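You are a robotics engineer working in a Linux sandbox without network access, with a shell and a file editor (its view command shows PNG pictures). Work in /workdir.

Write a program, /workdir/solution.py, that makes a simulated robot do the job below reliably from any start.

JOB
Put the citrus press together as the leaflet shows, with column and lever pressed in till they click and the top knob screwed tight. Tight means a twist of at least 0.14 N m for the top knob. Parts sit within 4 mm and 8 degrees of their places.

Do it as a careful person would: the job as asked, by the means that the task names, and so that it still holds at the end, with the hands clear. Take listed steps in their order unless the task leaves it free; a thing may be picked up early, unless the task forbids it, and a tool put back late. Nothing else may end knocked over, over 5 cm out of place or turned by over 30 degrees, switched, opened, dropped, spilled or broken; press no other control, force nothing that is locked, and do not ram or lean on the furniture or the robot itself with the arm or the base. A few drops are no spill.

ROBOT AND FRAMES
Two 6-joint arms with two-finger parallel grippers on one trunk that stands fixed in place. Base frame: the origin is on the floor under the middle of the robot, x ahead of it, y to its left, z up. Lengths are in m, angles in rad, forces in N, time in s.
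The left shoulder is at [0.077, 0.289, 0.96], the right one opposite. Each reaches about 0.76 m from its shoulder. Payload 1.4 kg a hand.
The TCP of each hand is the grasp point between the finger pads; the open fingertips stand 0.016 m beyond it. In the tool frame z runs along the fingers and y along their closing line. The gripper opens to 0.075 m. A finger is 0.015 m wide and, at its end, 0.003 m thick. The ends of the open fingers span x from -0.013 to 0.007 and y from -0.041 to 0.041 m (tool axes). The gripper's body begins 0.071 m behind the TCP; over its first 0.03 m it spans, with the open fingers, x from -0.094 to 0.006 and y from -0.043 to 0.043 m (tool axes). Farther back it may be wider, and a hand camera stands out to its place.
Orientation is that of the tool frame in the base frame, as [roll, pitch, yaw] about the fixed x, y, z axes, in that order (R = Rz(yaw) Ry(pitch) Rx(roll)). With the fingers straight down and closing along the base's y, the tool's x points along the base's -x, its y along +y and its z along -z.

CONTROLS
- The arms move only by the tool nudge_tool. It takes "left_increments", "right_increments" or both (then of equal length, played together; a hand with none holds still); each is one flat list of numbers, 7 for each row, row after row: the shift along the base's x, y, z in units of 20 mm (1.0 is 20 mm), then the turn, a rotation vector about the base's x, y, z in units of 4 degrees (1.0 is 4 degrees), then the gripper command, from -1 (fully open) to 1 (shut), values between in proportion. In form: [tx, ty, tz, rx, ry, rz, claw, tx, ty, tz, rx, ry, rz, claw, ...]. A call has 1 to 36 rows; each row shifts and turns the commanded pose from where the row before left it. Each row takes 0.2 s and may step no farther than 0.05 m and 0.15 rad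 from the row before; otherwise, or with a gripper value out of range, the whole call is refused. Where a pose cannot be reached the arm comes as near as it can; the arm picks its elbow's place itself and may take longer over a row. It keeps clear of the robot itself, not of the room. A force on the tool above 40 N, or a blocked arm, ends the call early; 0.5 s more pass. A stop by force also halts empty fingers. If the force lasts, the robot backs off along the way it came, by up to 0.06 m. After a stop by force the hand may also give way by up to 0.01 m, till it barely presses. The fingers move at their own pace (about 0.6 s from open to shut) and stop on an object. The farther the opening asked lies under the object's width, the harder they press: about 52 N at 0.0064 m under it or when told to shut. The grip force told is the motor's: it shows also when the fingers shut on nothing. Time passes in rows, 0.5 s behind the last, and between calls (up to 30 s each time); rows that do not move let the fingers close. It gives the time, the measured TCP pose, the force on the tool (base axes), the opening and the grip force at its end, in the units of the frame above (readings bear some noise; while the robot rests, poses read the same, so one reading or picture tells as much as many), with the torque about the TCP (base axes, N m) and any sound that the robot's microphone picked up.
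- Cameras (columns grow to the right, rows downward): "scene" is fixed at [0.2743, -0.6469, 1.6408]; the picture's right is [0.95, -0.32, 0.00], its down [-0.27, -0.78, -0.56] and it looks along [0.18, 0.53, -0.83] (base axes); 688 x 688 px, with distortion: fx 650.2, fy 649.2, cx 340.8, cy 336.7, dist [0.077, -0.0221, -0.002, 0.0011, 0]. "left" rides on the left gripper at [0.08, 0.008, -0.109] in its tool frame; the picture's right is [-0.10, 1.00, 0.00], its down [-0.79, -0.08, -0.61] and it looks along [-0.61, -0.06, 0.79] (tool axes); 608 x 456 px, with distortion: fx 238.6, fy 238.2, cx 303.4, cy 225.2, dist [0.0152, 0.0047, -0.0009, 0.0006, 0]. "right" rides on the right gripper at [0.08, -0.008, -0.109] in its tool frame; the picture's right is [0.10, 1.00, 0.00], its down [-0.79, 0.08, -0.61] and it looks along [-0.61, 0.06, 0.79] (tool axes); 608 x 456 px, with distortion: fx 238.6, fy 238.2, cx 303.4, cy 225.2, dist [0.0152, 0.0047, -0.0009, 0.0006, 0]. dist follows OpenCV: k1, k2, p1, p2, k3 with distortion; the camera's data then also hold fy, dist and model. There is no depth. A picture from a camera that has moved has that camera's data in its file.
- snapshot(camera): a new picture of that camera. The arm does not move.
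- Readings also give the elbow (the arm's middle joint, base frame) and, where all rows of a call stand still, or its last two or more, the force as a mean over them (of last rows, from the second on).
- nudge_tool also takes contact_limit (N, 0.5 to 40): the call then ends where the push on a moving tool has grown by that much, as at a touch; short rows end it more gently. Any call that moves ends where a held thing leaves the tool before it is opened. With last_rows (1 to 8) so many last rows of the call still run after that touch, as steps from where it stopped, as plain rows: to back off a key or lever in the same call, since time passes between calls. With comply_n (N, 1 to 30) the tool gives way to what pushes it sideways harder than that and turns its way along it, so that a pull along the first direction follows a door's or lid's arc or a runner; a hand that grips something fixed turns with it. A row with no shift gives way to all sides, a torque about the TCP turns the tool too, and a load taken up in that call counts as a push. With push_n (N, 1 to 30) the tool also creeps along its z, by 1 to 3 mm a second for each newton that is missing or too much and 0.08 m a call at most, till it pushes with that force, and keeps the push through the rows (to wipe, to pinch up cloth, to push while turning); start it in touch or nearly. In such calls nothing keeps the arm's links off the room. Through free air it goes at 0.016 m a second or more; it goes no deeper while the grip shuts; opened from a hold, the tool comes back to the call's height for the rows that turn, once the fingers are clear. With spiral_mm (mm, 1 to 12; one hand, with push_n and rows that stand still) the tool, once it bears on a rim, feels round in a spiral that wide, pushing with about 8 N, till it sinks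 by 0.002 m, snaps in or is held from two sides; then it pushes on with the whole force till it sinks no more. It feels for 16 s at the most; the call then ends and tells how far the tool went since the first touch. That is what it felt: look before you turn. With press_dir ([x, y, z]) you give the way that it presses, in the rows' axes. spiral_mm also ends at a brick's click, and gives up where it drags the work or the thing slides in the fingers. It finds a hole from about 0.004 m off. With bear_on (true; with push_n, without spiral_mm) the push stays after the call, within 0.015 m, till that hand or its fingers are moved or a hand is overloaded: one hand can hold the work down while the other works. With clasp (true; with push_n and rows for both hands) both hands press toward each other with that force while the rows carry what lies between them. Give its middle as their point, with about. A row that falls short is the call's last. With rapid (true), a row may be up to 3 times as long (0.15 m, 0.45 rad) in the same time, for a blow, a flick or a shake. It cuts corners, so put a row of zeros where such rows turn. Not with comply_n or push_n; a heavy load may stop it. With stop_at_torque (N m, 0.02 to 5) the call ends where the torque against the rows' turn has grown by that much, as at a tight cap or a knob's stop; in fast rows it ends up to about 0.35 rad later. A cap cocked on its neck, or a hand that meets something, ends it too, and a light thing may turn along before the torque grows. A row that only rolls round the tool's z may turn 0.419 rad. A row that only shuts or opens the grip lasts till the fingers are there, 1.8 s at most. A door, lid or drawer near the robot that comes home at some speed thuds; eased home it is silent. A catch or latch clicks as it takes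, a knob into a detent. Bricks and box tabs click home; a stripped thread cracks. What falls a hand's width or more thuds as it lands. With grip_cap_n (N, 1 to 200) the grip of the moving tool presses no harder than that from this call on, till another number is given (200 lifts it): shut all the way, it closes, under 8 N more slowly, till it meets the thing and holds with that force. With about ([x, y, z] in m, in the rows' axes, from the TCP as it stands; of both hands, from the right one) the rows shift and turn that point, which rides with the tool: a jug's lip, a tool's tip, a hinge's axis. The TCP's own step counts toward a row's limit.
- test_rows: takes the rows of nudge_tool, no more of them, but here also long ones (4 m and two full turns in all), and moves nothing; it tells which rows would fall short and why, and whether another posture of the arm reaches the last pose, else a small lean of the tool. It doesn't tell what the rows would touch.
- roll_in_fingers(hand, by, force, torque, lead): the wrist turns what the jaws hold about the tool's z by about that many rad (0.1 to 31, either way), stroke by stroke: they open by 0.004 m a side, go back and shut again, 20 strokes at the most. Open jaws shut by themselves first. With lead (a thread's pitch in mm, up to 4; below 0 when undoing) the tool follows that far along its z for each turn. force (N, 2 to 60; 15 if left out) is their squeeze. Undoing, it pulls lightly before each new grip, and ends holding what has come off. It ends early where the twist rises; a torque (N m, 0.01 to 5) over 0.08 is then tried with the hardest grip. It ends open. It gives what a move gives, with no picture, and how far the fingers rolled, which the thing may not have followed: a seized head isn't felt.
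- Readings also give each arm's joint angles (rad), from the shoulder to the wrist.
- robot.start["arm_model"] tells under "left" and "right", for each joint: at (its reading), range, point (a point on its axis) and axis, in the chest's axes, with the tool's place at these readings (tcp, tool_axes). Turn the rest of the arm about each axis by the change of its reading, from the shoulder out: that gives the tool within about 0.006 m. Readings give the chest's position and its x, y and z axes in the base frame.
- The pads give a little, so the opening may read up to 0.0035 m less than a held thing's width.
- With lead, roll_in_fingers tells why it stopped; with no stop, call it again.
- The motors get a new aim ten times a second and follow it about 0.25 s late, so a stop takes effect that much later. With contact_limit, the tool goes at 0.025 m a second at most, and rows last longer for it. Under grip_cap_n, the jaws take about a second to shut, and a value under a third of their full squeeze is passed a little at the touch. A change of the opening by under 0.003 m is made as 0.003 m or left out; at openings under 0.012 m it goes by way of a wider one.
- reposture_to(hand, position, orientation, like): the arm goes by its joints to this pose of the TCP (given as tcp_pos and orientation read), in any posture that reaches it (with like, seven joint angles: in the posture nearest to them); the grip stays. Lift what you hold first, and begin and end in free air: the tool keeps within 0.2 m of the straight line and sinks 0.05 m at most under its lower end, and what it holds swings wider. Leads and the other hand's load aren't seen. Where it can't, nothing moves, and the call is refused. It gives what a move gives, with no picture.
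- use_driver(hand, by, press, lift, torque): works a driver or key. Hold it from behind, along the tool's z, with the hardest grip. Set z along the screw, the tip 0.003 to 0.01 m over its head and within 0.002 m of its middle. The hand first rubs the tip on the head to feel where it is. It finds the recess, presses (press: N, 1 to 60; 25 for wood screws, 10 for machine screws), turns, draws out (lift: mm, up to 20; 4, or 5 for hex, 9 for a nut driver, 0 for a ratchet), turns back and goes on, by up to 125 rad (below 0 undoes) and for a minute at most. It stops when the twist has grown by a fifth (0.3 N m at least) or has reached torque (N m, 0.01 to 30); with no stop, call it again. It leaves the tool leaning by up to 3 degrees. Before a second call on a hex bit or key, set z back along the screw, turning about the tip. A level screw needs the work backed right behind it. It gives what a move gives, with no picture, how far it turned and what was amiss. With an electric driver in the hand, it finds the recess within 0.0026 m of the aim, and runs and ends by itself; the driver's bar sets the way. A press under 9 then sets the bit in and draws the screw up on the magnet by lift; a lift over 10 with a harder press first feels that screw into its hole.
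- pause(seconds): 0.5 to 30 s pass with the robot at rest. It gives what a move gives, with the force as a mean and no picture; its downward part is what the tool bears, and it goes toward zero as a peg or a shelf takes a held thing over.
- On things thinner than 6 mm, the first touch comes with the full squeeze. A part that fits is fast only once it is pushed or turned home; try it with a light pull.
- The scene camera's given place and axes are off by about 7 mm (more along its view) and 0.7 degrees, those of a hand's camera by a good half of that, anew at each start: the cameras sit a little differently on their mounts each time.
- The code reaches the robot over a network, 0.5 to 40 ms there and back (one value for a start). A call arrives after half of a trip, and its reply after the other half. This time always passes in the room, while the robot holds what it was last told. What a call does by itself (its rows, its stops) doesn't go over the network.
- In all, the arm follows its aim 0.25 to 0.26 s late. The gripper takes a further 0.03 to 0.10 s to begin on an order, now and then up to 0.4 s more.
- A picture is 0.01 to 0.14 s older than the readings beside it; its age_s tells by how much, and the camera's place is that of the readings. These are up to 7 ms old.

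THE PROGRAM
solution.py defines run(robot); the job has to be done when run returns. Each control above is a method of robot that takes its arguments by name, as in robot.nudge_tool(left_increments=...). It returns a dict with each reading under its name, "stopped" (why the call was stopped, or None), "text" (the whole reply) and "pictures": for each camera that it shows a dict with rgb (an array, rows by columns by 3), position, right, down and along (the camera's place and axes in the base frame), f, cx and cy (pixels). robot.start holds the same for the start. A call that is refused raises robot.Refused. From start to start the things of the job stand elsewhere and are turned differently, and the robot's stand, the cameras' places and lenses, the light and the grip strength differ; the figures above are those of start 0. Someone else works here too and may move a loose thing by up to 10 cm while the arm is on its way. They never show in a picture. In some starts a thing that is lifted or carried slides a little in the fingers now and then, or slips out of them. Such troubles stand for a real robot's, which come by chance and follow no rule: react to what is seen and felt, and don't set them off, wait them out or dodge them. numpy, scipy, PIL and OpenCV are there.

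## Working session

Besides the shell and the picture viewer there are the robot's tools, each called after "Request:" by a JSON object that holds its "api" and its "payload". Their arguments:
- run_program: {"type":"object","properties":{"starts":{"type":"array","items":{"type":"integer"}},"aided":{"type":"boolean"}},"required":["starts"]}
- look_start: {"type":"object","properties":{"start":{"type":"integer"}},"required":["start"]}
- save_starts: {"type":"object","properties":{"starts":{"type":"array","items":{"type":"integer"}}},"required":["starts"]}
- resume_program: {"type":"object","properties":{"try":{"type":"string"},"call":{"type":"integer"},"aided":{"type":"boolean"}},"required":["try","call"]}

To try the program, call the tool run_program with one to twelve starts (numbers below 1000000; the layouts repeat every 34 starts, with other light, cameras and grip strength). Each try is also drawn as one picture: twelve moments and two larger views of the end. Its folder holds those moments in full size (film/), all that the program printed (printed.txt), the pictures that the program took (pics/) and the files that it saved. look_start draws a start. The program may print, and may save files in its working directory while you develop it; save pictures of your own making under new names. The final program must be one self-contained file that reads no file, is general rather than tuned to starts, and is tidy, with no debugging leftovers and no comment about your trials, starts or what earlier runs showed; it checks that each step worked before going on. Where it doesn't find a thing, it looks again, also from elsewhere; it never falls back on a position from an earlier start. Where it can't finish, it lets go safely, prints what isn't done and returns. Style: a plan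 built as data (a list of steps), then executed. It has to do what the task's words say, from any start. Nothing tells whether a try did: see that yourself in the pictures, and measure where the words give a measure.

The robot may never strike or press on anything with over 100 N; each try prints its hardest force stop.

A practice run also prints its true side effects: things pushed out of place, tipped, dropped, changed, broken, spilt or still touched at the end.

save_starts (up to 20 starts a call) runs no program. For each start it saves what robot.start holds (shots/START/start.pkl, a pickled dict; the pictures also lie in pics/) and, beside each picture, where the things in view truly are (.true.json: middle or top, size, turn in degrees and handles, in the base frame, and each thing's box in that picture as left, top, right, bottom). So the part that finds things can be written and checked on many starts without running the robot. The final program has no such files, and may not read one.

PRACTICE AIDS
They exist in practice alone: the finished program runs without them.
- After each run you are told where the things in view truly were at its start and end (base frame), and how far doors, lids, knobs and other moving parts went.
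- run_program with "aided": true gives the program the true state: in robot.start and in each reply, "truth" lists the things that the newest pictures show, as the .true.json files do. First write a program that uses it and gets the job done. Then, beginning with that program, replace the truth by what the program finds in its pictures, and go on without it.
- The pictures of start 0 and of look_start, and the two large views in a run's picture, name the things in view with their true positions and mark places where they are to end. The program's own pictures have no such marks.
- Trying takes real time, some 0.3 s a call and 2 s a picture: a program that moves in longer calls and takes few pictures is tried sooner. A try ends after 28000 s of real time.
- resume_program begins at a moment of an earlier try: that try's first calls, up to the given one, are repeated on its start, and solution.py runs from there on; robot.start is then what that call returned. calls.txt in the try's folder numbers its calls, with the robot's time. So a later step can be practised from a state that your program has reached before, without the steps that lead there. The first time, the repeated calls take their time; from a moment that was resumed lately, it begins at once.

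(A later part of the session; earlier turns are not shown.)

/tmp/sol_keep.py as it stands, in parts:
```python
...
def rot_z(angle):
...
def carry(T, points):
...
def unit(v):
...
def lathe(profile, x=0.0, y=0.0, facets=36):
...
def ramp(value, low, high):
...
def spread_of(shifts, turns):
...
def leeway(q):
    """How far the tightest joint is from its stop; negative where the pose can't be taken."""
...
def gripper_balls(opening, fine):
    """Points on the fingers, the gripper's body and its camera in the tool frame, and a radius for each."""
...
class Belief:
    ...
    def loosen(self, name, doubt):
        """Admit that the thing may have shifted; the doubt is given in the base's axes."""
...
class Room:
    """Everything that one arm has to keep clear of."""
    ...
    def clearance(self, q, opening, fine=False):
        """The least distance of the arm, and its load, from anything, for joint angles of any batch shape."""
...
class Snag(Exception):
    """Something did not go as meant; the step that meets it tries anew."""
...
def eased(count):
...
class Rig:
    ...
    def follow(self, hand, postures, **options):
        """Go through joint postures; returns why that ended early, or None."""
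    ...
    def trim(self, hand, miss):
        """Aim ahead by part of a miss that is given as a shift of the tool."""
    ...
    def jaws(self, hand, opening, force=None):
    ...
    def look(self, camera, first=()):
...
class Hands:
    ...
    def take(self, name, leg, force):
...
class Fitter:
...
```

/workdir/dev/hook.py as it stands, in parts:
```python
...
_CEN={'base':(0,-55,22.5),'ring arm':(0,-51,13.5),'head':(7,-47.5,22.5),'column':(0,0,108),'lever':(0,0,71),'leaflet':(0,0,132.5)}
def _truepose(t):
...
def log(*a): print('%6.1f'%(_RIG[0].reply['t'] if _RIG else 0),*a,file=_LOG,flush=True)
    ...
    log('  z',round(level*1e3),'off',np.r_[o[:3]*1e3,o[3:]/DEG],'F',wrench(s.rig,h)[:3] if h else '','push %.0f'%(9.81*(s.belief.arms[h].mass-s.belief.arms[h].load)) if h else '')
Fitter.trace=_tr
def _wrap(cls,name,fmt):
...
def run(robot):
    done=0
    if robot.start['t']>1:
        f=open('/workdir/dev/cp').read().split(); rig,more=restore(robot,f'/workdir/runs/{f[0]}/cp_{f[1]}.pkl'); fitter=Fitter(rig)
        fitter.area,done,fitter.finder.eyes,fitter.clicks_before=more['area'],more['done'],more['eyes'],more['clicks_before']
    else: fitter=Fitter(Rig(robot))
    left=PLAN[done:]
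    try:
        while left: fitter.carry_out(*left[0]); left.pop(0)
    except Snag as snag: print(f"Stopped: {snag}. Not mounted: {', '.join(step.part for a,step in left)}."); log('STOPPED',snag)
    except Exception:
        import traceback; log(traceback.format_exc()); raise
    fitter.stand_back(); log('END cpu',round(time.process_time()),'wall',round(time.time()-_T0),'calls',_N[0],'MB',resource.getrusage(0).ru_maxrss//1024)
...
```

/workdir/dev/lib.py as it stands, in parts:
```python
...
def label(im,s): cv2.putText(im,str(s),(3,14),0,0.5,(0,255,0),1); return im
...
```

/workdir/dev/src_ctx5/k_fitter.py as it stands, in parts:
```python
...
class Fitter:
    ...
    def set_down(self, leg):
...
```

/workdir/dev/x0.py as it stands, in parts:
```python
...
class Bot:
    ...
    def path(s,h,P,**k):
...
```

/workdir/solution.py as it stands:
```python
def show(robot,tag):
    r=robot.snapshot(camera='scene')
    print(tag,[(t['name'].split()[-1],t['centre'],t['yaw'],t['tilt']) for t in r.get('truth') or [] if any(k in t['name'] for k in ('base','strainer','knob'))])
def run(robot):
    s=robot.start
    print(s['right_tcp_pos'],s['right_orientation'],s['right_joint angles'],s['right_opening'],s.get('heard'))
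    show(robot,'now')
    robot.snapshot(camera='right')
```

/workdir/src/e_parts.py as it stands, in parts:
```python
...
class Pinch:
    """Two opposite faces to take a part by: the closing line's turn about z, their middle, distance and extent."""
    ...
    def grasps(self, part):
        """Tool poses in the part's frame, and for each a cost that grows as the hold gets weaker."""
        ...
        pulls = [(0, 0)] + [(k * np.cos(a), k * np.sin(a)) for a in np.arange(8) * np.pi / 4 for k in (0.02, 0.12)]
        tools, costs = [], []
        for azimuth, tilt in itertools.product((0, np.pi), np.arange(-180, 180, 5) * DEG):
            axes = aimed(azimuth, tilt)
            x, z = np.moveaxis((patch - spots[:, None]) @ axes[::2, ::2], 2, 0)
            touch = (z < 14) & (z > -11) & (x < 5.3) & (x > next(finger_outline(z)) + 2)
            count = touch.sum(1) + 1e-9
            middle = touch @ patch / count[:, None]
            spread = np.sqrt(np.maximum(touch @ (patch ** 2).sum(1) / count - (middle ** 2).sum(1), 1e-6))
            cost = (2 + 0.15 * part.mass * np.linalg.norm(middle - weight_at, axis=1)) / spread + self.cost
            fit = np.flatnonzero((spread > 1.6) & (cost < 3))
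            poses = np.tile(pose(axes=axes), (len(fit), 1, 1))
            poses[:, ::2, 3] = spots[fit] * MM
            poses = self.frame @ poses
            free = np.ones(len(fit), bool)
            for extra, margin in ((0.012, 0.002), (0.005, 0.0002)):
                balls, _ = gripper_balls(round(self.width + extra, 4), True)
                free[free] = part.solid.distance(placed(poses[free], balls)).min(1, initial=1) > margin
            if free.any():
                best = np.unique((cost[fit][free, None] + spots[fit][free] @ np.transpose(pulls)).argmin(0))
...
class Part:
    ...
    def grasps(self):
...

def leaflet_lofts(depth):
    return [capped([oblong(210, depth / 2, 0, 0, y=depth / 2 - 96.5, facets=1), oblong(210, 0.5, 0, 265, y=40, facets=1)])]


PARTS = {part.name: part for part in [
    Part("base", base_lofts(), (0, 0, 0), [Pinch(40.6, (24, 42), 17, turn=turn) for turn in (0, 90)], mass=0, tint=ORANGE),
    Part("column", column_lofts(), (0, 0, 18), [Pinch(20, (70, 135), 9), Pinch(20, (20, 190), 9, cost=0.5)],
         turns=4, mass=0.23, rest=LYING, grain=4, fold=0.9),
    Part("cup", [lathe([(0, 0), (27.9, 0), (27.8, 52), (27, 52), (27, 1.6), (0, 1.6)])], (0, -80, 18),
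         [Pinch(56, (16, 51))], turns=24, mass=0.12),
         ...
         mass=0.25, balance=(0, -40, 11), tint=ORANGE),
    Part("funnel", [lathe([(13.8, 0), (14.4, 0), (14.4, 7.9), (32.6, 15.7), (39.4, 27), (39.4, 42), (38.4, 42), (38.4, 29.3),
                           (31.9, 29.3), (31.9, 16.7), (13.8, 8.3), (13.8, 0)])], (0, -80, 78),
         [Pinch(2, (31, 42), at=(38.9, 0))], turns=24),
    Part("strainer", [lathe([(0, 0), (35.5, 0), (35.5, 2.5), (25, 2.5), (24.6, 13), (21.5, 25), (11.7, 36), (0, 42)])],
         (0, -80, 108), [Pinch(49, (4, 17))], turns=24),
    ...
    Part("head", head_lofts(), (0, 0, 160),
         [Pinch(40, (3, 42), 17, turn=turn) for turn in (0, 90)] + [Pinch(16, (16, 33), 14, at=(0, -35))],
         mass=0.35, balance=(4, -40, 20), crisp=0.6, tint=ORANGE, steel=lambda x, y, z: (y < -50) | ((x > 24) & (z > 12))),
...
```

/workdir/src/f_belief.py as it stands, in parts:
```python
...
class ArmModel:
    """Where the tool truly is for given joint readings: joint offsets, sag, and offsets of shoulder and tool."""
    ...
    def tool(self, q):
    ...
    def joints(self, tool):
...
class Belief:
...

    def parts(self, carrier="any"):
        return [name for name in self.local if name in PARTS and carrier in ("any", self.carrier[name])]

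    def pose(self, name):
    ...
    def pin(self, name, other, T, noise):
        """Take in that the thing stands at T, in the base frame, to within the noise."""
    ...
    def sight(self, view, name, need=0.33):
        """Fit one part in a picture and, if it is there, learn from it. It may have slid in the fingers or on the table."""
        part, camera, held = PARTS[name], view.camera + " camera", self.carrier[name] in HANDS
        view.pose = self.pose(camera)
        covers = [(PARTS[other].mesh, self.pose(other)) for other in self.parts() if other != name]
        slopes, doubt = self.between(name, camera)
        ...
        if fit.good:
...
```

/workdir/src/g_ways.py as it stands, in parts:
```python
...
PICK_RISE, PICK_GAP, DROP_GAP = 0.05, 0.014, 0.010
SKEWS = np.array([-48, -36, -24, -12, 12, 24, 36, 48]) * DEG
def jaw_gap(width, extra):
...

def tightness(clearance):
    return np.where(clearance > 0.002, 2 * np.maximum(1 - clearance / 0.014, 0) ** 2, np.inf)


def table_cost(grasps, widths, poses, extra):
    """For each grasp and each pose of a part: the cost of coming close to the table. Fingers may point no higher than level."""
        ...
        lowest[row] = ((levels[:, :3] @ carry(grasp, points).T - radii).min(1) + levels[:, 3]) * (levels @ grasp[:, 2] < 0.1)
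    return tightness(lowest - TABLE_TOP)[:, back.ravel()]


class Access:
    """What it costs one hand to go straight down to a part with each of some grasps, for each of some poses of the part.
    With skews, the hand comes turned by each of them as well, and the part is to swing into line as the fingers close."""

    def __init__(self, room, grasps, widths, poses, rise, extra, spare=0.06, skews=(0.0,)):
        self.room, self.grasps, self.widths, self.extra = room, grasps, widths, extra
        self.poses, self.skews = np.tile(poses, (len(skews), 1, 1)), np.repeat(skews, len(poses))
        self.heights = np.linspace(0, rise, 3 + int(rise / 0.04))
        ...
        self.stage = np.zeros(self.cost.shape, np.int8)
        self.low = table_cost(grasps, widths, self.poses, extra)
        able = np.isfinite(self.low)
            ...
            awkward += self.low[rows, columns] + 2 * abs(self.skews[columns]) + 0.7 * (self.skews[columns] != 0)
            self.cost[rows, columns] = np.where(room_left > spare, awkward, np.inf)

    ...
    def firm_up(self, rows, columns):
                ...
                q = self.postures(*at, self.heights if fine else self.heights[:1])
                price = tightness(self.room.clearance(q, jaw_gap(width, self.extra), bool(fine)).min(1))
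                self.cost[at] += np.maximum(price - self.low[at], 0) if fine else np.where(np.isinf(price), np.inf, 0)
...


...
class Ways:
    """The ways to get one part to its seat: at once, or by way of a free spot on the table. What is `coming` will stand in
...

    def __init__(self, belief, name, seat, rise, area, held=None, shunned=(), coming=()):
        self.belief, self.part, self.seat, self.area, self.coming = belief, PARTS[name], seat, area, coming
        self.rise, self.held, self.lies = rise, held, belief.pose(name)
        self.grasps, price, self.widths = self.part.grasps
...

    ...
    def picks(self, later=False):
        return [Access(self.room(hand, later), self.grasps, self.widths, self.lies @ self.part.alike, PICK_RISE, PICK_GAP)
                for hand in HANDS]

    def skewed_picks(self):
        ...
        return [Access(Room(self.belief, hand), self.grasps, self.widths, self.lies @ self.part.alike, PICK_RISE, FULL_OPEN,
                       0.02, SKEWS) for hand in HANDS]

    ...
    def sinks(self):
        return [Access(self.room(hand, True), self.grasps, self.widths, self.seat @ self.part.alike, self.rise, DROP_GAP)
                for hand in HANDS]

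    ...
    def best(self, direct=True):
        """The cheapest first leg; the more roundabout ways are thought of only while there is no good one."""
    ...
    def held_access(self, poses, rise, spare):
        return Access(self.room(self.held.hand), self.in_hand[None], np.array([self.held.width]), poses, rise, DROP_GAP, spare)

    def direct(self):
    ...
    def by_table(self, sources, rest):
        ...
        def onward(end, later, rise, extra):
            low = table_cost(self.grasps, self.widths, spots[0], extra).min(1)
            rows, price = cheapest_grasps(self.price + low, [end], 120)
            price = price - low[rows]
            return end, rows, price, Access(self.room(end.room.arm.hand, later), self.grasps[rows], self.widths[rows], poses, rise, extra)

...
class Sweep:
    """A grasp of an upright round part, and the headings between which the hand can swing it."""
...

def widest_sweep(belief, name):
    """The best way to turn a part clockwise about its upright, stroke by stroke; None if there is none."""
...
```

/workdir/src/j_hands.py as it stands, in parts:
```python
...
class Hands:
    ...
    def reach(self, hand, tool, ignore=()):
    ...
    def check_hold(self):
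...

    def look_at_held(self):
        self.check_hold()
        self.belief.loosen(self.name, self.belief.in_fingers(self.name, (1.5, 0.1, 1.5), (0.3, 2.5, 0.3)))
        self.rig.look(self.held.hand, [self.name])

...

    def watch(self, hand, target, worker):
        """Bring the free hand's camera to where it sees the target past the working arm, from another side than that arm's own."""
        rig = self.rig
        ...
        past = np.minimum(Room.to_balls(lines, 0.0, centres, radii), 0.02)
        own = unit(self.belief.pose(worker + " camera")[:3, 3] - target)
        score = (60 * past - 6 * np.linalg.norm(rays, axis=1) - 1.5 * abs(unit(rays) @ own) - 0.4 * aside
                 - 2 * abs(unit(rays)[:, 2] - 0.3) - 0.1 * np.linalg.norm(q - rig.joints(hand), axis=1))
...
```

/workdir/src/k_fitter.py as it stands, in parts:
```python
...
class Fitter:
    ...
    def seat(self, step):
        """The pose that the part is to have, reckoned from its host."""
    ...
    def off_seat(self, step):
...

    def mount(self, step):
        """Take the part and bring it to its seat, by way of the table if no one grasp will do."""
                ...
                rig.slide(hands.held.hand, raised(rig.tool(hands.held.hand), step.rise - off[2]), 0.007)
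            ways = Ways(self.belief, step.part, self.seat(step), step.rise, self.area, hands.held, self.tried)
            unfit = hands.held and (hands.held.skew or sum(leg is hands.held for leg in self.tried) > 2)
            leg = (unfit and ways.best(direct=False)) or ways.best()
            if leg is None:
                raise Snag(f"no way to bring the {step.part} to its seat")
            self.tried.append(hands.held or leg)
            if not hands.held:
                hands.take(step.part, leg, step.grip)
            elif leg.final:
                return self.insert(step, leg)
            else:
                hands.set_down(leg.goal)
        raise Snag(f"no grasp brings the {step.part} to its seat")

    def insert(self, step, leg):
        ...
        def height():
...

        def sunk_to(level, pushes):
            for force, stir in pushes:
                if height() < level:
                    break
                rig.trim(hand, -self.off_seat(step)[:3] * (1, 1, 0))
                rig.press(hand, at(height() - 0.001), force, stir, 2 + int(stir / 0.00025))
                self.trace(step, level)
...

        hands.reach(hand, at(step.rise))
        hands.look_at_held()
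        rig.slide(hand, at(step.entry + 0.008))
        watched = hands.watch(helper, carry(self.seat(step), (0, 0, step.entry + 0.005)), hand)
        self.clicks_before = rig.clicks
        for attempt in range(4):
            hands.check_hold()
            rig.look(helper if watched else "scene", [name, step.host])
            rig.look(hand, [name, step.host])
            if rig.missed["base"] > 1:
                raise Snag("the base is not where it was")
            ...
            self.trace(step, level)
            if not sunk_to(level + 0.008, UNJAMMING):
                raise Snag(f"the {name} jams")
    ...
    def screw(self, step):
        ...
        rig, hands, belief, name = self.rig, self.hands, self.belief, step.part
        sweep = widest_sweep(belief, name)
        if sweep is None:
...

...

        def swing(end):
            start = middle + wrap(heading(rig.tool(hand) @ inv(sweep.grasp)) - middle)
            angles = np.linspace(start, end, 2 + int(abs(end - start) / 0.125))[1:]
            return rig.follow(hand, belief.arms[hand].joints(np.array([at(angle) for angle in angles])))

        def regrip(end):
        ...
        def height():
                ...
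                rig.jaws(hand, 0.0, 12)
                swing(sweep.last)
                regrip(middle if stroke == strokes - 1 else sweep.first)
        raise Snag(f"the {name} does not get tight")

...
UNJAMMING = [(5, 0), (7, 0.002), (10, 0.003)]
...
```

```bash
cd /workdir; python - <<'E'
import re
def sub(f,a,b,n=1):
    s=open(f).read(); assert s.count(a)>=1,(f,a); open(f,'w').write(s.replace(a,b) if n==0 else s.replace(a,b,n))
P='src/e_parts.py'
sub(P,'''[Pinch(40, (3, 42), 17, turn=turn) for turn in (0, 90)] + [Pinch(16, (16, 33), 14, at=(0, -35))],''','''[Pinch(40, (3, 42), 17), Pinch(16, (16, 33), 14, at=(0, -35))],''')
sub(P,'''def leaflet_lofts(depth):''','''def funnel_lofts(ledge):
    return [lathe([(13.8, 0), (14.4, 0), (14.4, 7.9), (32.6, 15.7), (39.4, 27), (39.4, 42), (38.4, 42), (38.4, ledge),
                   (31.9, ledge), (31.9, 16.7), (13.8, 8.3), (13.8, 0)])]


def leaflet_lofts(depth):''')
s=open(P).read(); i=s.index('    Part("funnel"'); j=s.index('    Part("strainer"')
open(P,'w').write(s[:i]+'''    Part("funnel", funnel_lofts(31.3), (0, -80, 78), [Pinch(2, (32, 42), at=(38.9, 0))], turns=24, drawn=funnel_lofts(29.3)),
'''+s[j:])

B='src/f_belief.py'
sub(B,'''    def parts(self, carrier="any"):''','''    def unsettle(self, hand, doubt):
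        """Admit that the tool may be farther off its readings in this posture than it is on the whole."""
        at = np.arange(len(self.doubt))[self.index[hand]][ArmModel.WANDER]
        self.doubt[np.ix_(at, at)] += doubt

    def parts(self, carrier="any"):''')
sub(B,'''        part, camera, held = PARTS[name], view.camera + " camera", self.carrier[name] in HANDS
''','''        part, camera, held = PARTS[name], view.camera + " camera", self.carrier[name] == view.camera
''')

W='src/g_ways.py'
sub(W,'''def table_cost(grasps, widths, poses, extra):''','''def table_cost(grasps, widths, poses, extra, daring):''')
sub(W,'''    return tightness(lowest - TABLE_TOP)[:, back.ravel()]''','''    return tightness(lowest - TABLE_TOP, daring)[:, back.ravel()]''')
sub(W,'''def tightness(clearance):
    return np.where(clearance > 0.002, 2''','''def tightness(clearance, daring):
    return np.where(clearance > 0.002 - 0.003 * daring, 2''')
sub(W,'''    With skews, the hand comes turned by each of them as well, and the part is to swing into line as the fingers close."""

    def __init__(self, room, grasps, widths, poses, rise, extra, spare=0.06, skews=(0.0,)):
        self.room, self.grasps, self.widths, self.extra = room, grasps, widths, extra''','''    With skews, the hand comes turned by each of them as well, and the part is to swing into line as the fingers close.
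    The more daring, the less room is asked for, at the joints' stops and round the hand."""

    def __init__(self, room, grasps, widths, poses, rise, extra, daring, spare=0.06, skews=(0.0,)):
        self.room, self.grasps, self.widths, self.extra, self.daring = room, grasps, widths, extra, daring''')
sub(W,'table_cost(grasps, widths, self.poses, extra)','table_cost(grasps, widths, self.poses, extra, daring)')
sub(W,'np.where(room_left > spare, awkward, np.inf)','np.where(room_left > spare - 0.05 * daring, awkward, np.inf)')
sub(W,'bool(fine)).min(1))','bool(fine)).min(1), self.daring)')
sub(W,'''held=None, shunned=(), coming=()):
        self.belief, self.part, self.seat, self.area, self.coming = belief, PARTS[name], seat, area, coming
        self.rise, self.held, self.lies = rise, held, belief.pose(name)''','''held=None, shunned=(), coming=(), daring=0):
        self.belief, self.part, self.seat, self.area, self.coming = belief, PARTS[name], seat, area, coming
        self.rise, self.held, self.lies, self.daring = rise, held, belief.pose(name), daring''')
sub(W,'''        return [Access(self.room(hand, later), self.grasps, self.widths, self.lies @ self.part.alike, PICK_RISE, PICK_GAP)
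                for hand in HANDS]''','''        return [Access(self.room(hand, later), self.grasps, self.widths, self.lies @ self.part.alike, PICK_RISE, PICK_GAP,
                       self.daring - later) for hand in HANDS]''')
sub(W,'''                       0.02, SKEWS)''','''                       self.daring, 0.02, SKEWS)''')
sub(W,'''        return [Access(self.room(hand, True), self.grasps, self.widths, self.seat @ self.part.alike, self.rise, DROP_GAP)
                for hand in HANDS]''','''        return [Access(self.room(hand, True), self.grasps, self.widths, self.seat @ self.part.alike, self.rise, DROP_GAP,
                       self.daring) for hand in HANDS]''')
sub(W,'''        return Access(self.room(self.held.hand), self.in_hand[None], np.array([self.held.width]), poses, rise, DROP_GAP, spare)''','''        return Access(self.room(self.held.hand), self.in_hand[None], np.array([self.held.width]), poses, rise, DROP_GAP,
                      self.daring, spare)''')
sub(W,'spots[0], extra).min(1)','spots[0], extra, self.daring).min(1)')
sub(W,'''            price = price - low[rows]
            return end, rows, price, Access(self.room(end.room.arm.hand, later), self.grasps[rows], self.widths[rows], poses, rise, extra)''','''            room = self.room(end.room.arm.hand, later)
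            return end, rows, price - low[rows], Access(room, self.grasps[rows], self.widths[rows], poses, rise, extra, self.daring)''')
s=open(W).read(); i=s.index('def widest_sweep')
open(W,'w').write(s[:i]+'''def widest_sweep(belief, name, seat):
    """The best way to turn a part clockwise, stroke by stroke, till it is down on its seat; None if there is none."""
    pace, options = 7.5 * DEG, []
    headings = np.array([pose(seat[:3, 3]) @ rot_z(k * pace) for k in range(48)])
    for hand in HANDS:
        room = Room(belief, hand, [name])
        for grasp, price, width in zip(*PARTS[name].grasps):
            q = room.arm.joints(headings @ grasp)
            able = (leeway(q) > 0.13) & (abs(q[:, 4]) < 1.15) & (grasp[2, 2] < -0.1)
            tips = carry(grasp, gripper_balls(round(width, 3), True)[0])[:, 2].min()
            if price < 1.8 and tips > 0.003 and able.sum() > 2:
                able[able] = room.clearance(q[able], jaw_gap(width, PICK_GAP)) > 0.004
                runs = ndimage.label(np.r_[able, able])[0]
                run = np.flatnonzero(runs == np.bincount(runs[runs > 0], minlength=2).argmax())[:40]
                if able.sum() > 2 and len(run) > 2:
                    merit = np.log(len(run)) - 0.5 * price + 100 * min(tips, 0.006)
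                    options.append((merit, Sweep(hand, grasp, width, run[-1] * pace, run[0] * pace)))
    return max(options, key=lambda option: option[0], default=(0, None))[1]
''')

K='src/k_fitter.py'
sub(K,'''            ways = Ways(self.belief, step.part, self.seat(step), step.rise, self.area, hands.held, self.tried)
            unfit = hands.held and (hands.held.skew or sum(leg is hands.held for leg in self.tried) > 2)
            leg = (unfit and ways.best(direct=False)) or ways.best()
            if leg is None:
                raise Snag(f"no way to bring the {step.part} to its seat")
            self.tried.append(hands.held or leg)
            if not hands.held:
                hands.take(step.part, leg, step.grip)
            elif leg.final:
                return self.insert(step, leg)
            else:
                hands.set_down(leg.goal)
''','''            leg = self.next_leg(step, 0) or self.next_leg(step, 1)
            if not (leg or hands.held):
                raise Snag(f"no way to bring the {step.part} to its seat")
            self.tried.append(hands.held or leg)
            if not hands.held:
                hands.take(step.part, leg, step.grip)
            elif leg and leg.final:
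                return self.insert(step, leg)
            else:
                hands.set_down(leg.goal if leg else hands.origin)
''')
sub(K,'''    def mount(self, step):''','''    def next_leg(self, step, daring):
        held = self.hands.held
        ways = Ways(self.belief, step.part, self.seat(step), step.rise, self.area, held, self.tried, daring=daring)
        unfit = held and (held.skew or sum(leg is held for leg in self.tried) > 2)
        return (unfit and ways.best(direct=False)) or ways.best()

    def mount(self, step):''')
sub(K,'''        def sunk_to(level, pushes):
            for force, stir in pushes:
                if height() < level:
                    break
                rig.trim(hand, -self.off_seat(step)[:3] * (1, 1, 0))
''','''        def sunk_to(level, pushes, guided=False):
            for force, stir in pushes:
                if height() < level:
                    break
                if guided:
                    belief.unsettle(hand, spread_of(1, 0.4))
                    belief.pin(name, step.host, rig.tool(hand) @ inv(at(height())) @ belief.pose(name) , spread_of((0.6, 0.6, 50), 2))
                rig.trim(hand, -self.off_seat(step)[:3] * (1, 1, 0))
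''')
E
grep -n "pin(" src/*.py
```

```text
src/a_geom.py:22:def spin(vector):
src/a_geom.py:39:    return pose(axes=spin((angle, 0, 0)))
src/a_geom.py:43:    return pose(axes=spin((0, angle, 0)))
src/a_geom.py:47:    return pose(axes=spin((0, 0, angle)))
src/a_geom.py:64:    return pose(T[:3, 3] + twist[:3], spin(twist[3:]) @ T[:3, :3])
src/f_belief.py:134:    def pin(self, name, other, T, noise):
src/j_hands.py:59:            belief.pin(name, hand, rig.tool(hand) @ inv(leg.variant @ leg.grasp), square)
src/k_fitter.py:190:                    belief.pin(name, step.host, rig.tool(hand) @ inv(at(height())) @ belief.pose(name) , spread_of((0.6, 0.6, 50), 2))
```

```bash
cd /workdir; python - <<'E'
def sub(f,a,b,n=1):
    s=open(f).read(); assert s.count(a)>=1,(f,a); open(f,'w').write(s.replace(a,b) if n==0 else s.replace(a,b,n))
K='src/k_fitter.py'
sub(K,'rig.tool(hand) @ inv(at(height())) @ belief.pose(name) , spread_of((0.6, 0.6, 50), 2))','at(height()) @ belief.local[name], spread_of((0.6, 0.6, 50), 2))')
sub(K,'''        watched = hands.watch(helper, carry(self.seat(step), (0, 0, step.entry + 0.005)), hand)
        self.clicks_before = rig.clicks
        for attempt in range(4):
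            hands.check_hold()
            rig.look(helper if watched else "scene", [name, step.host])
            rig.look(hand, [name, step.host])
''','''        self.clicks_before, eyes, watched = rig.clicks, [hand + " camera"], False
        for attempt in range(4):
            if attempt % 2 == 0:
                watched = hands.watch(helper, carry(self.seat(step), (0, 0, step.entry + 0.005)), hand, attempt > 0) or watched
            hands.look_at_held([step.host])
            belief.unsettle(hand, spread_of(1.2, 0.6))
            rig.look(helper if watched else "scene", [name, step.host])
''')
sub(K,'self.clicks_before, eyes, watched = rig.clicks, [hand + " camera"], False','self.clicks_before, watched = rig.clicks, False')
sub(K,'''            if not sunk_to(level + 0.008, UNJAMMING):''','''            if not sunk_to(level + 0.008, UNJAMMING, step.host == "column"):''')
sub(K,'''        hands.reach(hand, at(step.rise))
        hands.look_at_held()
''','''        hands.reach(hand, at(step.rise))
        hands.look_at_held()
''')
sub(K,'widest_sweep(belief, name)','widest_sweep(belief, name, self.seat(step))')
sub(K,'''            angles = np.linspace(start, end, 2 + int(abs(end - start) / 0.125))[1:]
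            return rig.follow(hand, belief.arms[hand].joints(np.array([at(angle) for angle in angles])))
''','''            angles = np.linspace(start, end, 40)
            q = belief.arms[hand].joints(np.array([at(angle) for angle in angles]))
            way = np.r_[0, np.cumsum(np.nan_to_num(abs(np.diff(q, axis=0)).max(1)))]
            angles = np.interp(way[-1] * eased(1 + int(way[-1] / 0.12)), way, angles)
            return rig.follow(hand, belief.arms[hand].joints(np.array([at(angle) for angle in angles])))
''')
sub(K,'''                swing(sweep.last)
                regrip(middle if stroke == strokes - 1 else sweep.first)
''','''                if swing(sweep.last) or stroke == strokes - 1:
                    break
                regrip(sweep.first)
            rig.jaws(hand, wide, 200)
            rig.look(hand, [name])
            regrip(middle)
''')
H='src/j_hands.py'
sub(H,'''    def look_at_held(self):''','''    def look_at_held(self, others=()):''')
sub(H,'''        self.rig.look(self.held.hand, [self.name])''','''        self.rig.look(self.held.hand, [self.name, *others])''')
sub(H,'''    def watch(self, hand, target, worker):
        """Bring the free hand's camera to where it sees the target past the working arm, from another side than that arm's own."""''','''    def watch(self, hand, target, worker, anew):
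        """Bring the free hand's camera to where it sees the target past the working arm, and from another side than that arm's
        camera or, when it is to look anew, than before."""''')
sub(H,'''        own = unit(self.belief.pose(worker + " camera")[:3, 3] - target)
        score = (60 * past - 6 * np.linalg.norm(rays, axis=1) - 1.5 * abs(unit(rays) @ own) - 0.4 * aside''','''        known = unit(self.belief.pose((hand if anew else worker) + " camera")[:3, 3] - target)
        score = (60 * past - 6 * np.linalg.norm(rays, axis=1) - (4 if anew else 1.5) * abs(unit(rays) @ known) - 0.4 * aside''')
E
sed -i 's/_wrap(Hands,.watch.,lambda s,r,h,target,w:/_wrap(Hands,"watch",lambda s,r,h,target,*w:/' dev/hook.py
echo h2 > dev/gkey; time python dev/build.py hook; sed -n '/def insert/,/def trace/p' src/k_fitter.py
```

```text
2582 lines
    def insert(self, step, leg):
        rig, hands, belief, hand, name = self.rig, self.hands, self.belief, leg.hand, step.part
        turn, helper = inv(self.seat(step)) @ leg.goal, other_hand(hand)

        def at(height):
            return hands.tool_for(raised(self.seat(step) @ turn, height))

        def height():
            return self.off_seat(step)[2]

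        def sunk_to(level, pushes, guided=False):
            for force, stir in pushes:
                if height() < level:
                    break
                if guided:
                    belief.unsettle(hand, spread_of(1, 0.4))
                    belief.pin(name, step.host, at(height()) @ belief.local[name], spread_of((0.6, 0.6, 50), 2))
                rig.trim(hand, -self.off_seat(step)[:3] * (1, 1, 0))
                rig.press(hand, at(height() - 0.001), force, stir, 2 + int(stir / 0.00025))
                self.trace(step, level)
            return height() < level

        hands.reach(hand, at(step.rise))
        hands.look_at_held()
        rig.slide(hand, at(step.entry + 0.008))
        self.clicks_before, watched = rig.clicks, False
        for attempt in range(4):
            if attempt % 2 == 0:
                watched = hands.watch(helper, carry(self.seat(step), (0, 0, step.entry + 0.005)), hand, attempt > 0) or watched
            hands.look_at_held([step.host])
            belief.unsettle(hand, spread_of(1.2, 0.6))
            rig.look(helper if watched else "scene", [name, step.host])
            if rig.missed["base"] > 1:
                raise Snag("the base is not where it was")
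            rig.settle(hand, at(step.entry + 0.003), point=belief.local[name][:3, 3])
            rig.slide(hand, at(step.entry - 0.001), 0.002)
            self.trace(step, step.entry - 0.001)
            if sunk_to(max(step.entry - 0.006, step.rest + 0.002), FEELING):
                break
            rig.slide(hand, at(step.entry + 0.008))
        else:
            raise Snag(f"the {name} does not go in")
        for level in np.arange(step.rest, height() - 0.002, 0.025)[::-1]:
            rig.slide(hand, at(level), 0.007)
            self.trace(step, level)
            if not sunk_to(level + 0.008, UNJAMMING, step.host == "column"):
                raise Snag(f"the {name} jams")
        rig.press(hand, at(step.rest), 4)
        self.trace(step, 0)
        if step.screwed:
            self.start_thread(hand, at(step.rest))
        elif step.handle:
            self.bear_down(hand, 21, 0.003)
        hands.let_go()
        hands.withdraw(hand)
        belief.loosen(name, spread_of((1, 1, 3), (1, 1, 1)))
        rig.look(hand, [name])
        if watched:
            rig.look(helper, [name])
        self.trace(step, 0)
        if not self.seated(step) or rig.missed[name] > 1:
            raise Snag(f"the {name} is not on its seat")

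    def trace(self, step, level):
real	0m53.197s
user	1m0.846s
sys	0m1.112s
```

```bash
cd /workdir; python - <<'E'
s=open('dev/hook.py').read()
s=s.replace('''Fitter.trace=_tr''','''    if _TRUTH and abs(level-step.entry+0.001)<1e-6:
        s.rig.robot.snapshot(camera='scene'); t=_TRUTH[step.part]; B=_truepose(_TRUTH['base']); c=carry(s.belief.pose(step.part),np.array(_CEN.get(step.part,(0,0,0)))*MM)
        bel=carry(inv(s.belief.pose('base')),c); tru=carry(inv(B),np.array(t['centre'])); log('  TRUE-BEL',B[:3,:3]@(tru-bel)*1e3,'yaw',t['yaw']-_TRUTH['base']['yaw'],'tilt',t['tilt'])
Fitter.trace=_tr''')
s=s.replace("    left=PLAN[done:]\n","    left=PLAN[done:]\n    stop=open('/workdir/dev/stop').read().strip() if os.path.exists('/workdir/dev/stop') else ''\n    if stop: left=left[:[i for i,(a,st) in enumerate(left) if a is Fitter.fit and st.part==stop][0]+1]\n")
open('dev/hook.py','w').write(s)
E
grep CHECKPOINT runs/035_start21/log.txt | head -5; echo "ring arm" > dev/stop; python dev/build.py hook
```

```text
  98.8 CHECKPOINT survey base 37
 143.1 CHECKPOINT bring_near lever 57
 601.7 CHECKPOINT fit column 364
 668.2 CHECKPOINT fit cup 412
 944.9 CHECKPOINT fit spacer 597
2587 lines
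```

```bash
cd /workdir; echo "035_start21 57" > dev/cp
```

```text
(no output)
```

Request:
{"api": "resume_program", "payload": {"try": "035_start21", "call": 57, "aided": true}}

```text
start 21: the program ran to its end; ended at 426 s after 188 calls; force stops 0; side effects: none; picture: runs/039_start21/film.png
truly, at the start (base frame, m): press base middle [0.528, -0.254, 0.762], turned -76.0 degrees; juice cup middle [0.733, -0.537, 0.766], turned -31.0 degrees; square spacer middle [0.706, -0.242, 0.76], turned 149.0 degrees; ring arm middle [0.521, 0.086, 0.753], turned -138.0 degrees; juice funnel middle [0.363, -0.438, 0.761], turned 69.0 degrees; strainer cone middle [0.364, -0.575, 0.76], turned 77.0 degrees; return spring middle [0.43, -0.094, 0.764], turned 57.0 degrees; press head middle [0.504, -0.499, 0.762], turned 81.0 degrees; rubber buffer middle [0.668, 0.089, 0.748], turned -57.0 degrees; square column middle [0.392, 0.073, 0.75], turned 94.0 degrees; top knob middle [0.701, -0.352, 0.752], turned -169.0 degrees; press lever middle [0.627, -0.533, 0.751], turned -167.0 degrees
truly, at the end (base frame, m): press base middle [0.528, -0.253, 0.762], turned -76.0 degrees; juice cup middle [0.503, -0.259, 0.784], turned -4.0 degrees; square spacer middle [0.581, -0.24, 0.805], turned -169.0 degrees; ring arm middle [0.531, -0.251, 0.837], turned -77.0 degrees; juice funnel middle [0.363, -0.438, 0.761], turned 69.0 degrees; strainer cone middle [0.364, -0.575, 0.76], turned 77.0 degrees; return spring middle [0.43, -0.094, 0.764], turned 57.0 degrees; press head middle [0.504, -0.499, 0.762], turned 81.0 degrees; rubber buffer middle [0.668, 0.089, 0.748], turned -57.0 degrees; square column middle [0.581, -0.239, 0.866], turned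 -77.0 degrees; top knob middle [0.701, -0.352, 0.752], turned -169.0 degrees; press lever middle [0.428, -0.368, 0.751], turned -123.0 degrees
column: the column is not on its seat
```

```bash
cd /workdir; W=100 dev/lg 039_start21 "===== column" 200 | grep -vE "settle|scene" | cut -c1-105 | awk '/ z /{n++; if(n>400)next} {print}' | head -75
```

```text
 143.1 ===== column
 143.1 search done calls 0
 143.1 best column left skew 0 cost 0.8 final True w 20 at [ -0. 21. 108.8] pick (-86, 0) place (-76, 90)
 155.5 look 62 left lea:0.92/2.6 rin:0.82/3.1 col:0.79/0.5 spr:0.54/0.7 spa:0.71/1.6
 157.1 look 64 left lea:0.89/1.4 rin:0.76/3.0 col:0.77/0.4 spa:0.68/1.9 spr:0.52/0.3
 161.1 look 68 left lea:0.88/2.2 rin:0.73/4.2 col:0.79/0.7 spa:0.73/0.8 spr:0.43/0.3
 161.1 take column opening 19.5 inhand [ 0. -0.4 -1.2 -0.4 -0.2 0.1] F [-2.6 0.6 -3.3] dz 10.9 calls 10
 161.1 best column left skew 0 cost 0.0 final True w 20 at [ 0. 20.6 107.6] pick (-86, 0) place (-76, 90)
 167.3 look 70 left lea:0.70/4.9 col:0.74/0.4 hea:0.71/1.6 str:0.77/0.2
 172.8 watch True [-200.2 -75.5 55.3] calls 1
 172.8 look 73 left lea:0.61/2.3 hea:0.55/0.7 col:0.80/0.3 str:0.77/0.2 fun:0.66/0.8 cup:0.72/1.2
 172.8 look 74 right lea:0.74/3.3 bas:0.66/1.1 rin:0.74/0.9 col:0.82/3.4 spa:0.75/0.7 kno:0.66/0.3
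 176.1 z 26 off [-0.2 -0.1 28.5 -0. 0.1 0.1] F [ 0.5 -0.9 -1.6] push 0
 176.1 TRUE-BEL [-4.4 -2.3 0.5] yaw -3.0 tilt 0
 177.1 z 21 off [-0.7 -0.6 26.8 -0. 0.1 -0.1] F [-0.9 1.2 -0.5] push 2
 178.1 z 21 off [ 0.2 -0.5 26.3 -0.2 0. -0.1] F [0. 1. 2.] push 3
 179.8 z 21 off [ 0.3 -0.9 27.3 -0.3 -0.1 -0.1] F [ 2.9 -2.5 0.6] push 3
 182.0 z 21 off [-0.6 -0.8 27.8 -0.6 -0.4 -0.1] F [ 4.9 -3.9 0.3] push 3
 184.9 z 21 off [-0.5 -0. 28. -0.5 -0.4 -0.3] F [ 7.7 -5.6 -0.3] push 4
 188.7 z 21 off [-2.4 -1.7 26.1 -0.6 -0.5 -0.6] F [-8.2 7.6 3.8] push 4
 191.3 z 21 off [ 0.1 -1.3 27.1 -1. -1. -0.7] F [-0.1 -0.6 3.5] push 6
 192.2 look 87 left lea:0.73/2.9 col:0.75/0.2 hea:0.57/1.9 fun:0.68/1.2 str:0.78/0.2 cup:0.73/0.3
 192.2 look 88 right lea:0.80/1.2 bas:0.67/0.6 rin:0.72/0.8 spa:0.72/0.5 col:0.85/4.3 kno:0.65/0.4 b
 198.2 z 26 off [ 1.6 -0.2 29. -0.2 -0.3 -0.1] F [ 0.7 -0.3 -1.4] push 0
 198.2 TRUE-BEL [-5.5 -2.6 2. ] yaw -6.0 tilt 1
 199.2 z 21 off [ 0.5 1.2 25.1 0.1 -0. 0. ] F [-6.3 6.2 1.9] push 2
 200.2 z 21 off [-0.3 -0.5 25.7 -0.1 -0.1 -0.2] F [1.5 0. 1.2] push 3
 202.0 z 21 off [ 0.6 -0.8 26.3 -0.5 -0.4 -0.3] F [ 3.7 -2.1 0.2] push 3
 204.1 z 21 off [ 0.4 1.2 25.6 -0.3 -0.5 -0.2] F [ 4.2 -3.6 0.7] push 3
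 206.8 z 21 off [ 0.2 -0.6 26.3 -0.6 -0.4 -0.2] F [ 8.8 -6.3 -1.1] push 4
 210.6 z 21 off [-0.2 0.6 25.5 -0.6 -0.4 -0. ] F [-2.9 1.7 3.2] push 4
 213.2 z 21 off [-0.5 0.1 25.2 -0.6 -0.7 -0.4] F [-3.4 2. 4.4] push 6
 219.4 watch True [ -23.4 -210.6 58.1] calls 1
 219.4 look 105 left lea:0.77/4.4 col:0.57/0.4 hea:0.55/2.0 fun:0.65/1.0 str:0.65/0.1
 219.4 look 106 right lea:0.56/2.6 bas:0.68/2.5 kno:0.41/1.9 spa:0.84/0.8 col:0.51/3.1 rin:0.79/0.7 
 223.9 z 26 off [-0.2 0.9 27.4 0.2 -0.1 -0.2] F [-11.8 8.3 2.4] push 0
 223.9 TRUE-BEL [-1. -1.8 1.6] yaw -3.0 tilt 0
 224.9 z 21 off [-1.3 1.7 18.8 0.7 0.8 0.8] F [ 3.4 -3. -1.8] push 2
 226.0 z 1 off [ 1.5 1.1 4.3 -0. 0.1 0.5] F [ 7.3 -5.1 -4.5] push 0
 227.2 z 0 off [ 1.3 -0.4 0.1 -0.6 -0.7 0.2] F [-5.6 5.2 3.6] push 4
 229.1 jab 9.0 [-0.9 -1.6 2.8 -0.1 0.1 0.1] False
 231.3 jab 12.7 [-1.6 -1.3 1.5 -0.2 0.1 0.1] False
 234.4 jab 16.4 [ 1.2 -0.1 3.1 -0.1 -0.3 0.1] False
 234.4 REPLY 118 {'heard': 'snap'}
 237.6 jab 20.099999999999998 [ 1.1 3.4 -1.8 0.1 0.6 1.7] True
 240.7 look 122 left lea:0.74/2.2 col:0.59/0.9 hea:0.54/2.1 fun:0.67/0.7 str:0.60/0.9 bas:0.46/1.1 c
 240.7 look 123 right lea:0.58/1.1 bas:0.64/1.0 kno:0.46/0.5 spa:0.83/0.4 col:0.53/1.8 rin:0.83/0.2 
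 240.7 z 0 off [ 0.8 3.6 -0.9 -0.3 -0.1 1. ] F 
 240.7 SNAG the column is not on its seat
 269.6 find_among column True calls 0
 269.6 DONE column off [-0.7 1. -0.4 -0.3 0.4 -0.4]
 273.4 CHECKPOINT fit column 137
 273.4 ===== cup
 273.4 best cup right skew 0 cost 1.9 final True w 56 at [-0. 10. 52.] pick (-28, 65) place (-1, 65) [ 50
 279.4 look 141 right lea:0.84/4.2 cup:0.78/0.8
 280.8 look 143 right lea:0.56/2.3 cup:0.53/3.5
 286.0 look 147 right lea:0.85/0.9 cup:0.81/1.4
 286.0 take cup opening 54.8 inhand [ 0. -0. -0.4 2.2 0.2 0.3] F [12.8 -2.8 -4.2] dz 17.8 calls 9
 286.0 best cup right skew 0 cost 0.0 final True w 56 at [ 0. 10. 51.6] pick (-26, 65) place (-1, 63) [ 5
 292.1 look 149 right lea:0.81/2.5 bas:0.57/2.1 cup:0.71/0.3 col:0.86/2.1 kno:0.66/0.3 buf:0.81/1.5
 300.0 watch True [ 4.1 211. 60.6] calls 1
 300.0 look 152 right lea:0.80/1.7 bas:0.54/1.0 cup:0.68/0.5 col:0.81/1.6 kno:0.63/0.6 buf:0.78/0.5
 300.0 look 153 left lea:0.82/2.1 bas:0.71/1.8 cup:0.65/1.5 col:0.70/1.0 hea:0.53/0.9 fun:0.62/0.2 s
 302.6 z 2 off [ 0.1 -0.2 0.9 -0. 0.1 -0.1] F [-2.1 0.7 3.3] push 0
 302.6 TRUE-BEL [-0.9 0.3 25.1] yaw 72.0 tilt 0
 303.7 z 0 off [ 0.6 0.2 1.8 0.1 -0.4 -0.1] F [-2.2 -0.8 2.2] push 4
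 306.6 look 161 right bas:0.62/1.1 lea:0.84/1.0 cup:0.80/1.9 col:0.76/2.5 kno:0.68/0.5 buf:0.83/1.4
 306.6 look 162 left lea:0.87/0.6 bas:0.71/0.8 cup:0.74/1.8 hea:0.50/0.2 col:0.70/0.7 fun:0.60/0.5 s
 306.6 z 0 off [-0.5 0.5 0.2 0.3 0.6 0.4] F 
 306.6 DONE cup off [-0.5 0.5 0.2 0.3 0.6 0.4]
 308.3 CHECKPOINT fit cup 163
 308.3 ===== spacer
 308.3 best spacer right skew 0 cost 1.9 final True w 30 at [ 0. -21.5 40. ] pick (-30, 60) place (12, 60
 320.9 look 168 right lea:0.85/1.6 col:0.70/0.6 kno:0.66/1.2 spa:0.84/0.8 bas:0.68/0.3
 322.6 look 170 right lea:0.89/0.4 bas:0.50/2.7 col:0.44/1.0 spa:0.77/0.7 kno:0.66/1.4
```

```bash
cd /workdir; W=0 dev/lg 039_start21 "===== spacer" 200 | grep -vE "settle|scene" | cut -c1-105 | head -60
```

```text
 308.3 ===== spacer
 308.3 best spacer right skew 0 cost 1.9 final True w 30 at [ 0. -21.5 40. ] pick (-30, 60) place (12, 60
 329.2 take spacer opening 29.3 inhand [-0. -0.2 -1.3 0.1 0.2 0. ] F [ 2.6 -0.5 -0.8] dz 10.2 calls 13
 329.2 best spacer right skew 0 cost 0.2 final True w 30 at [ -0. -21.7 38.7] pick (-30, 61) place (11, 6
 341.4 watch True [-69.3 207.4 27.2] calls 1
 345.1 z 176 off [ 1.4 0.8 177.8 -0.1 -0.5 0. ] F [-5.6 -1.6 0.2] push 0
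 345.1 TRUE-BEL [-0.8 -2.5 20.3] yaw -93.0 tilt 1
 346.1 z 171 off [ -0.1 0.7 174.7 0.1 0.1 0. ] F [ 1.1 -0.3 2.7] push 2
 347.1 z 171 off [ 0.3 -0.5 167.5 0.1 0.3 0. ] F [4.7 1.3 0.8] push 3
 348.3 z 150 off [ -0.1 0.7 154. 0. -0.4 0.1] F [ 1.3 -0.2 0.1] push 0
 349.8 z 125 off [ 1.5 -0.4 136.6 -0.1 -1.1 0.2] F [-4.4 -2. 2.7] push 0
 350.8 z 133 off [ 0.5 0.5 138.1 -0.1 -0.9 0.3] F [-0.7 -0.6 5. ] push 5
 353.3 z 133 off [ 0.1 0.1 130.4 -0.1 -0.3 0.4] F [ 2.1 -0.1 3.8] push 7
 355.1 z 100 off [ -0.7 0.6 103.1 0. -0.4 0.4] F [0.2 0. 1.8] push 0
 356.4 z 75 off [-0.7 -0. 77.3 -0. -0. 0.2] F [-0.7 -0.2 0.6] push 0
 357.9 z 50 off [-0.6 1.1 52.2 -0. -0.2 0.3] F [-4.7 -0.7 1.8] push 0
 359.2 z 25 off [-0.9 0.5 26.6 -0.1 -0.1 0.2] F [-0.1 -0.1 1.6] push 0
 360.6 z 0 off [-0.5 -0.8 2.7 -0.1 -0.2 0.1] F [-0.4 -0.7 1.6] push 0
 361.6 z 0 off [ 0. -0.1 0.7 -0. -0.4 0. ] F [0.4 0.4 4. ] push 4
 364.7 z 0 off [ 0.1 0.1 0.1 0.2 -0.5 -0.2] F 
 364.7 DONE spacer off [ 0.1 0.1 0.1 0.2 -0.5 -0.2]
 366.2 CHECKPOINT fit spacer 206
 366.2 ===== ring arm
 366.2 best ring arm right skew 0 cost 2.4 final True w 7 at [ 35.5 -66.4 24. ] pick (-18, 45) place (41,
 385.2 take ring arm opening 7.5 inhand [-0.1 -1.2 -1. 0.5 -0.2 -1.8] F [ 0.3 0.5 -2.5] dz 19.3 calls 12
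 385.2 best ring arm right skew 0 cost 0.1 final True w 7 at [ 35.4 -67.6 23. ] pick (-18, 45) place (40,
 398.6 watch True [-185.1 198.7 73.3] calls 1
 401.2 z 136 off [ -0.5 -0.7 135.3 -0. 0.2 -0.1] F [ 2.5 -1.8 -2. ] push 0
 401.2 TRUE-BEL [-0.9 1. -0.1] yaw -3.0 tilt 0
 402.2 z 131 off [ -0.2 -0.6 134.5 0. 0.1 0.1] F [ 1.9 -0.4 -0.4] push 2
 403.1 z 131 off [ 0.4 -1. 132.2 -0.1 0.1 -0.1] F [ 1.9 0.3 -0.7] push 3
 404.9 z 131 off [ 0.2 -0.8 121.7 -0.3 0.7 0. ] F [ 3.2 -0.5 -1.2] push 3
 406.3 z 100 off [ 0.1 0.4 102.1 -0.1 -0.2 -0.1] F [ 4.4 -1.4 -0.2] push 0
 407.6 z 75 off [ 0.5 -1.7 77. -0.1 0. -0.3] F [-0.4 -0.1 -1.1] push 0
 409.0 z 50 off [ 0.2 0.3 50.5 -0. 0.2 -0. ] F [ 1. 0.4 -0.1] push 0
 410.3 z 25 off [ 0.4 -0.3 25.7 -0.3 0.1 0.2] F [-1.6 0.5 -0.3] push 0
 411.7 z 0 off [ 0.3 -0.1 0.9 0. 0.3 -0.2] F [-0.3 -0.3 -0.8] push 0
 412.6 z 0 off [ 0.8 -0.8 0.2 0. -0.1 -0.1] F [0.7 0.3 2.7] push 4
 415.7 z 0 off [ 0.4 0.7 0.3 0.5 -2.2 1.6] F 
 415.7 DONE ring arm off [ 0.4 0.7 0.3 0.5 -2.1 1.6]
 417.5 CHECKPOINT fit ring arm 243
 426.4 END wall 338 calls 245 MB 378
```

```bash
cd /workdir; python - <<'E'
def sub(f,a,b,n=1):
    s=open(f).read(); assert s.count(a)>=1,(f,a); open(f,'w').write(s.replace(a,b) if n==0 else s.replace(a,b,n))
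K='src/k_fitter.py'
sub(K,'''            if attempt % 2 == 0:
                watched = hands.watch(helper, carry(self.seat(step), (0, 0, step.entry + 0.005)), hand, attempt > 0) or watched
            hands.look_at_held([step.host])
            belief.unsettle(hand, spread_of(1.2, 0.6))
''','''            hands.look_at_held([step.host])
            belief.unsettle(hand, spread_of(1.2, 0.5))
            if watched:
                rig.look(helper, [name, step.host])
            watched = hands.watch(helper, carry(self.seat(step), (0, 0, step.entry + 0.005)), hand, watched) or watched
''')
sub(K,'belief.loosen(name, spread_of((1, 1, 3), (1, 1, 1)))','belief.loosen(name, spread_of((2, 2, 3), 1.3))')
P='src/e_parts.py'
sub(P,'''            spread = np.sqrt(np.maximum(touch @ (patch ** 2).sum(1) / count - (middle ** 2).sum(1), 1e-6))
            cost = (2 + 0.15 * part.mass * np.linalg.norm(middle - weight_at, axis=1)) / spread + self.cost
            fit = np.flatnonzero((spread > 1.6) & (cost < 3))
''','''            scatter = np.einsum("sp,pi,pj->sij", touch, patch, patch) / count[:, None, None] - middle[:, None] * middle[..., None]
            narrow, wide = np.maximum(np.linalg.eigvalsh(scatter).T, 1e-6)
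            cost = (2 + 0.15 * part.mass * np.linalg.norm(middle - weight_at, axis=1)) / np.sqrt(narrow + wide) + self.cost
            fit = np.flatnonzero((narrow + wide > 2.5) & (cost < 3))
            cost += 0.7 * (self.across > 0) * ramp(-np.sqrt(narrow), -3, -0.8)
''')
E
echo h3 > dev/gkey; time python dev/build.py hook; rm dev/stop; cd dev; (python t9.py $(seq 0 2 33) > /tmp/t9a.txt 2>&1 &) ; python t9.py $(seq 1 2 33) > /tmp/t9b.txt 2>&1; sleep 20; sort -n /tmp/t9a.txt /tmp/t9b.txt
```

```text
2590 lines
0 STAGE knob r4.7T | STAGE lever r5.6T (23s 230MB)
1 STAGE buffer none | STAGE lever none | ring arm l4.0T | buffer r7.9T sk-12 | lever r7.9T sk-36 (38s 230MB)
2  (13s 230MB)
3  (16s 230MB)
4 ring arm l3.6T (14s 230MB)
5 ring arm l3.3T | head r2.0T (20s 230MB)
6  (16s 230MB)
7 STAGE lever r5.6T (26s 236MB)
8 STAGE lever r5.7T | buffer l6.0T (27s 230MB)
9 STAGE buffer l6.7T (18s 236MB)
10 STAGE lever r5.6T | spring l1.6T | head NONE:l-g rp- (25s 230MB)
11 head r2.3T (16s 236MB)
12 ring arm r3.7T (17s 230MB)
13  (12s 236MB)
14 STAGE lever r5.8T | ring arm l3.4T | head r2.0T (30s 230MB)
15 STAGE lever none | head r2.4T | buffer l5.3T | lever NONE:l-g r-g (33s 236MB)
16 STAGE lever r4.9T (24s 230MB)
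17 spacer r2.1T (21s 236MB)
18 head r2.6T (22s 230MB)
19 ring arm l3.2T (22s 236MB)
20 ring arm l3.5T | head r2.3T (21s 230MB)
21 STAGE spacer r2.1T | STAGE buffer l6.8T | STAGE lever r6.5T | head r2.3T (26s 236MB)
22 head r2.1T (22s 230MB)
23 ring arm r4.0 (17s 236MB)
24 head r2.3T (18s 230MB)
25 ring arm l3.7 (21s 236MB)
26 head r2.1T (18s 230MB)
27  (12s 236MB)
28 STAGE buffer r6.9T | STAGE lever r6.0T | ring arm l3.3T | head r2.3T (27s 230MB)
29 STAGE lever r8.7T sk-36 | spacer l3.2T side | head NONE:l-g rpg | buffer l5.7T side | knob NONE:l-g rpg (30s 236MB)
30 head r3.9T (14s 230MB)
31 STAGE lever r5.9T | ring arm l3.4T (28s 236MB)
32 ring arm l3.6T | head r2.3T (20s 231MB)
33 STAGE lever r4.8T (13s 236MB)
real	0m55.026s
user	0m59.511s
sys	0m1.140s
```

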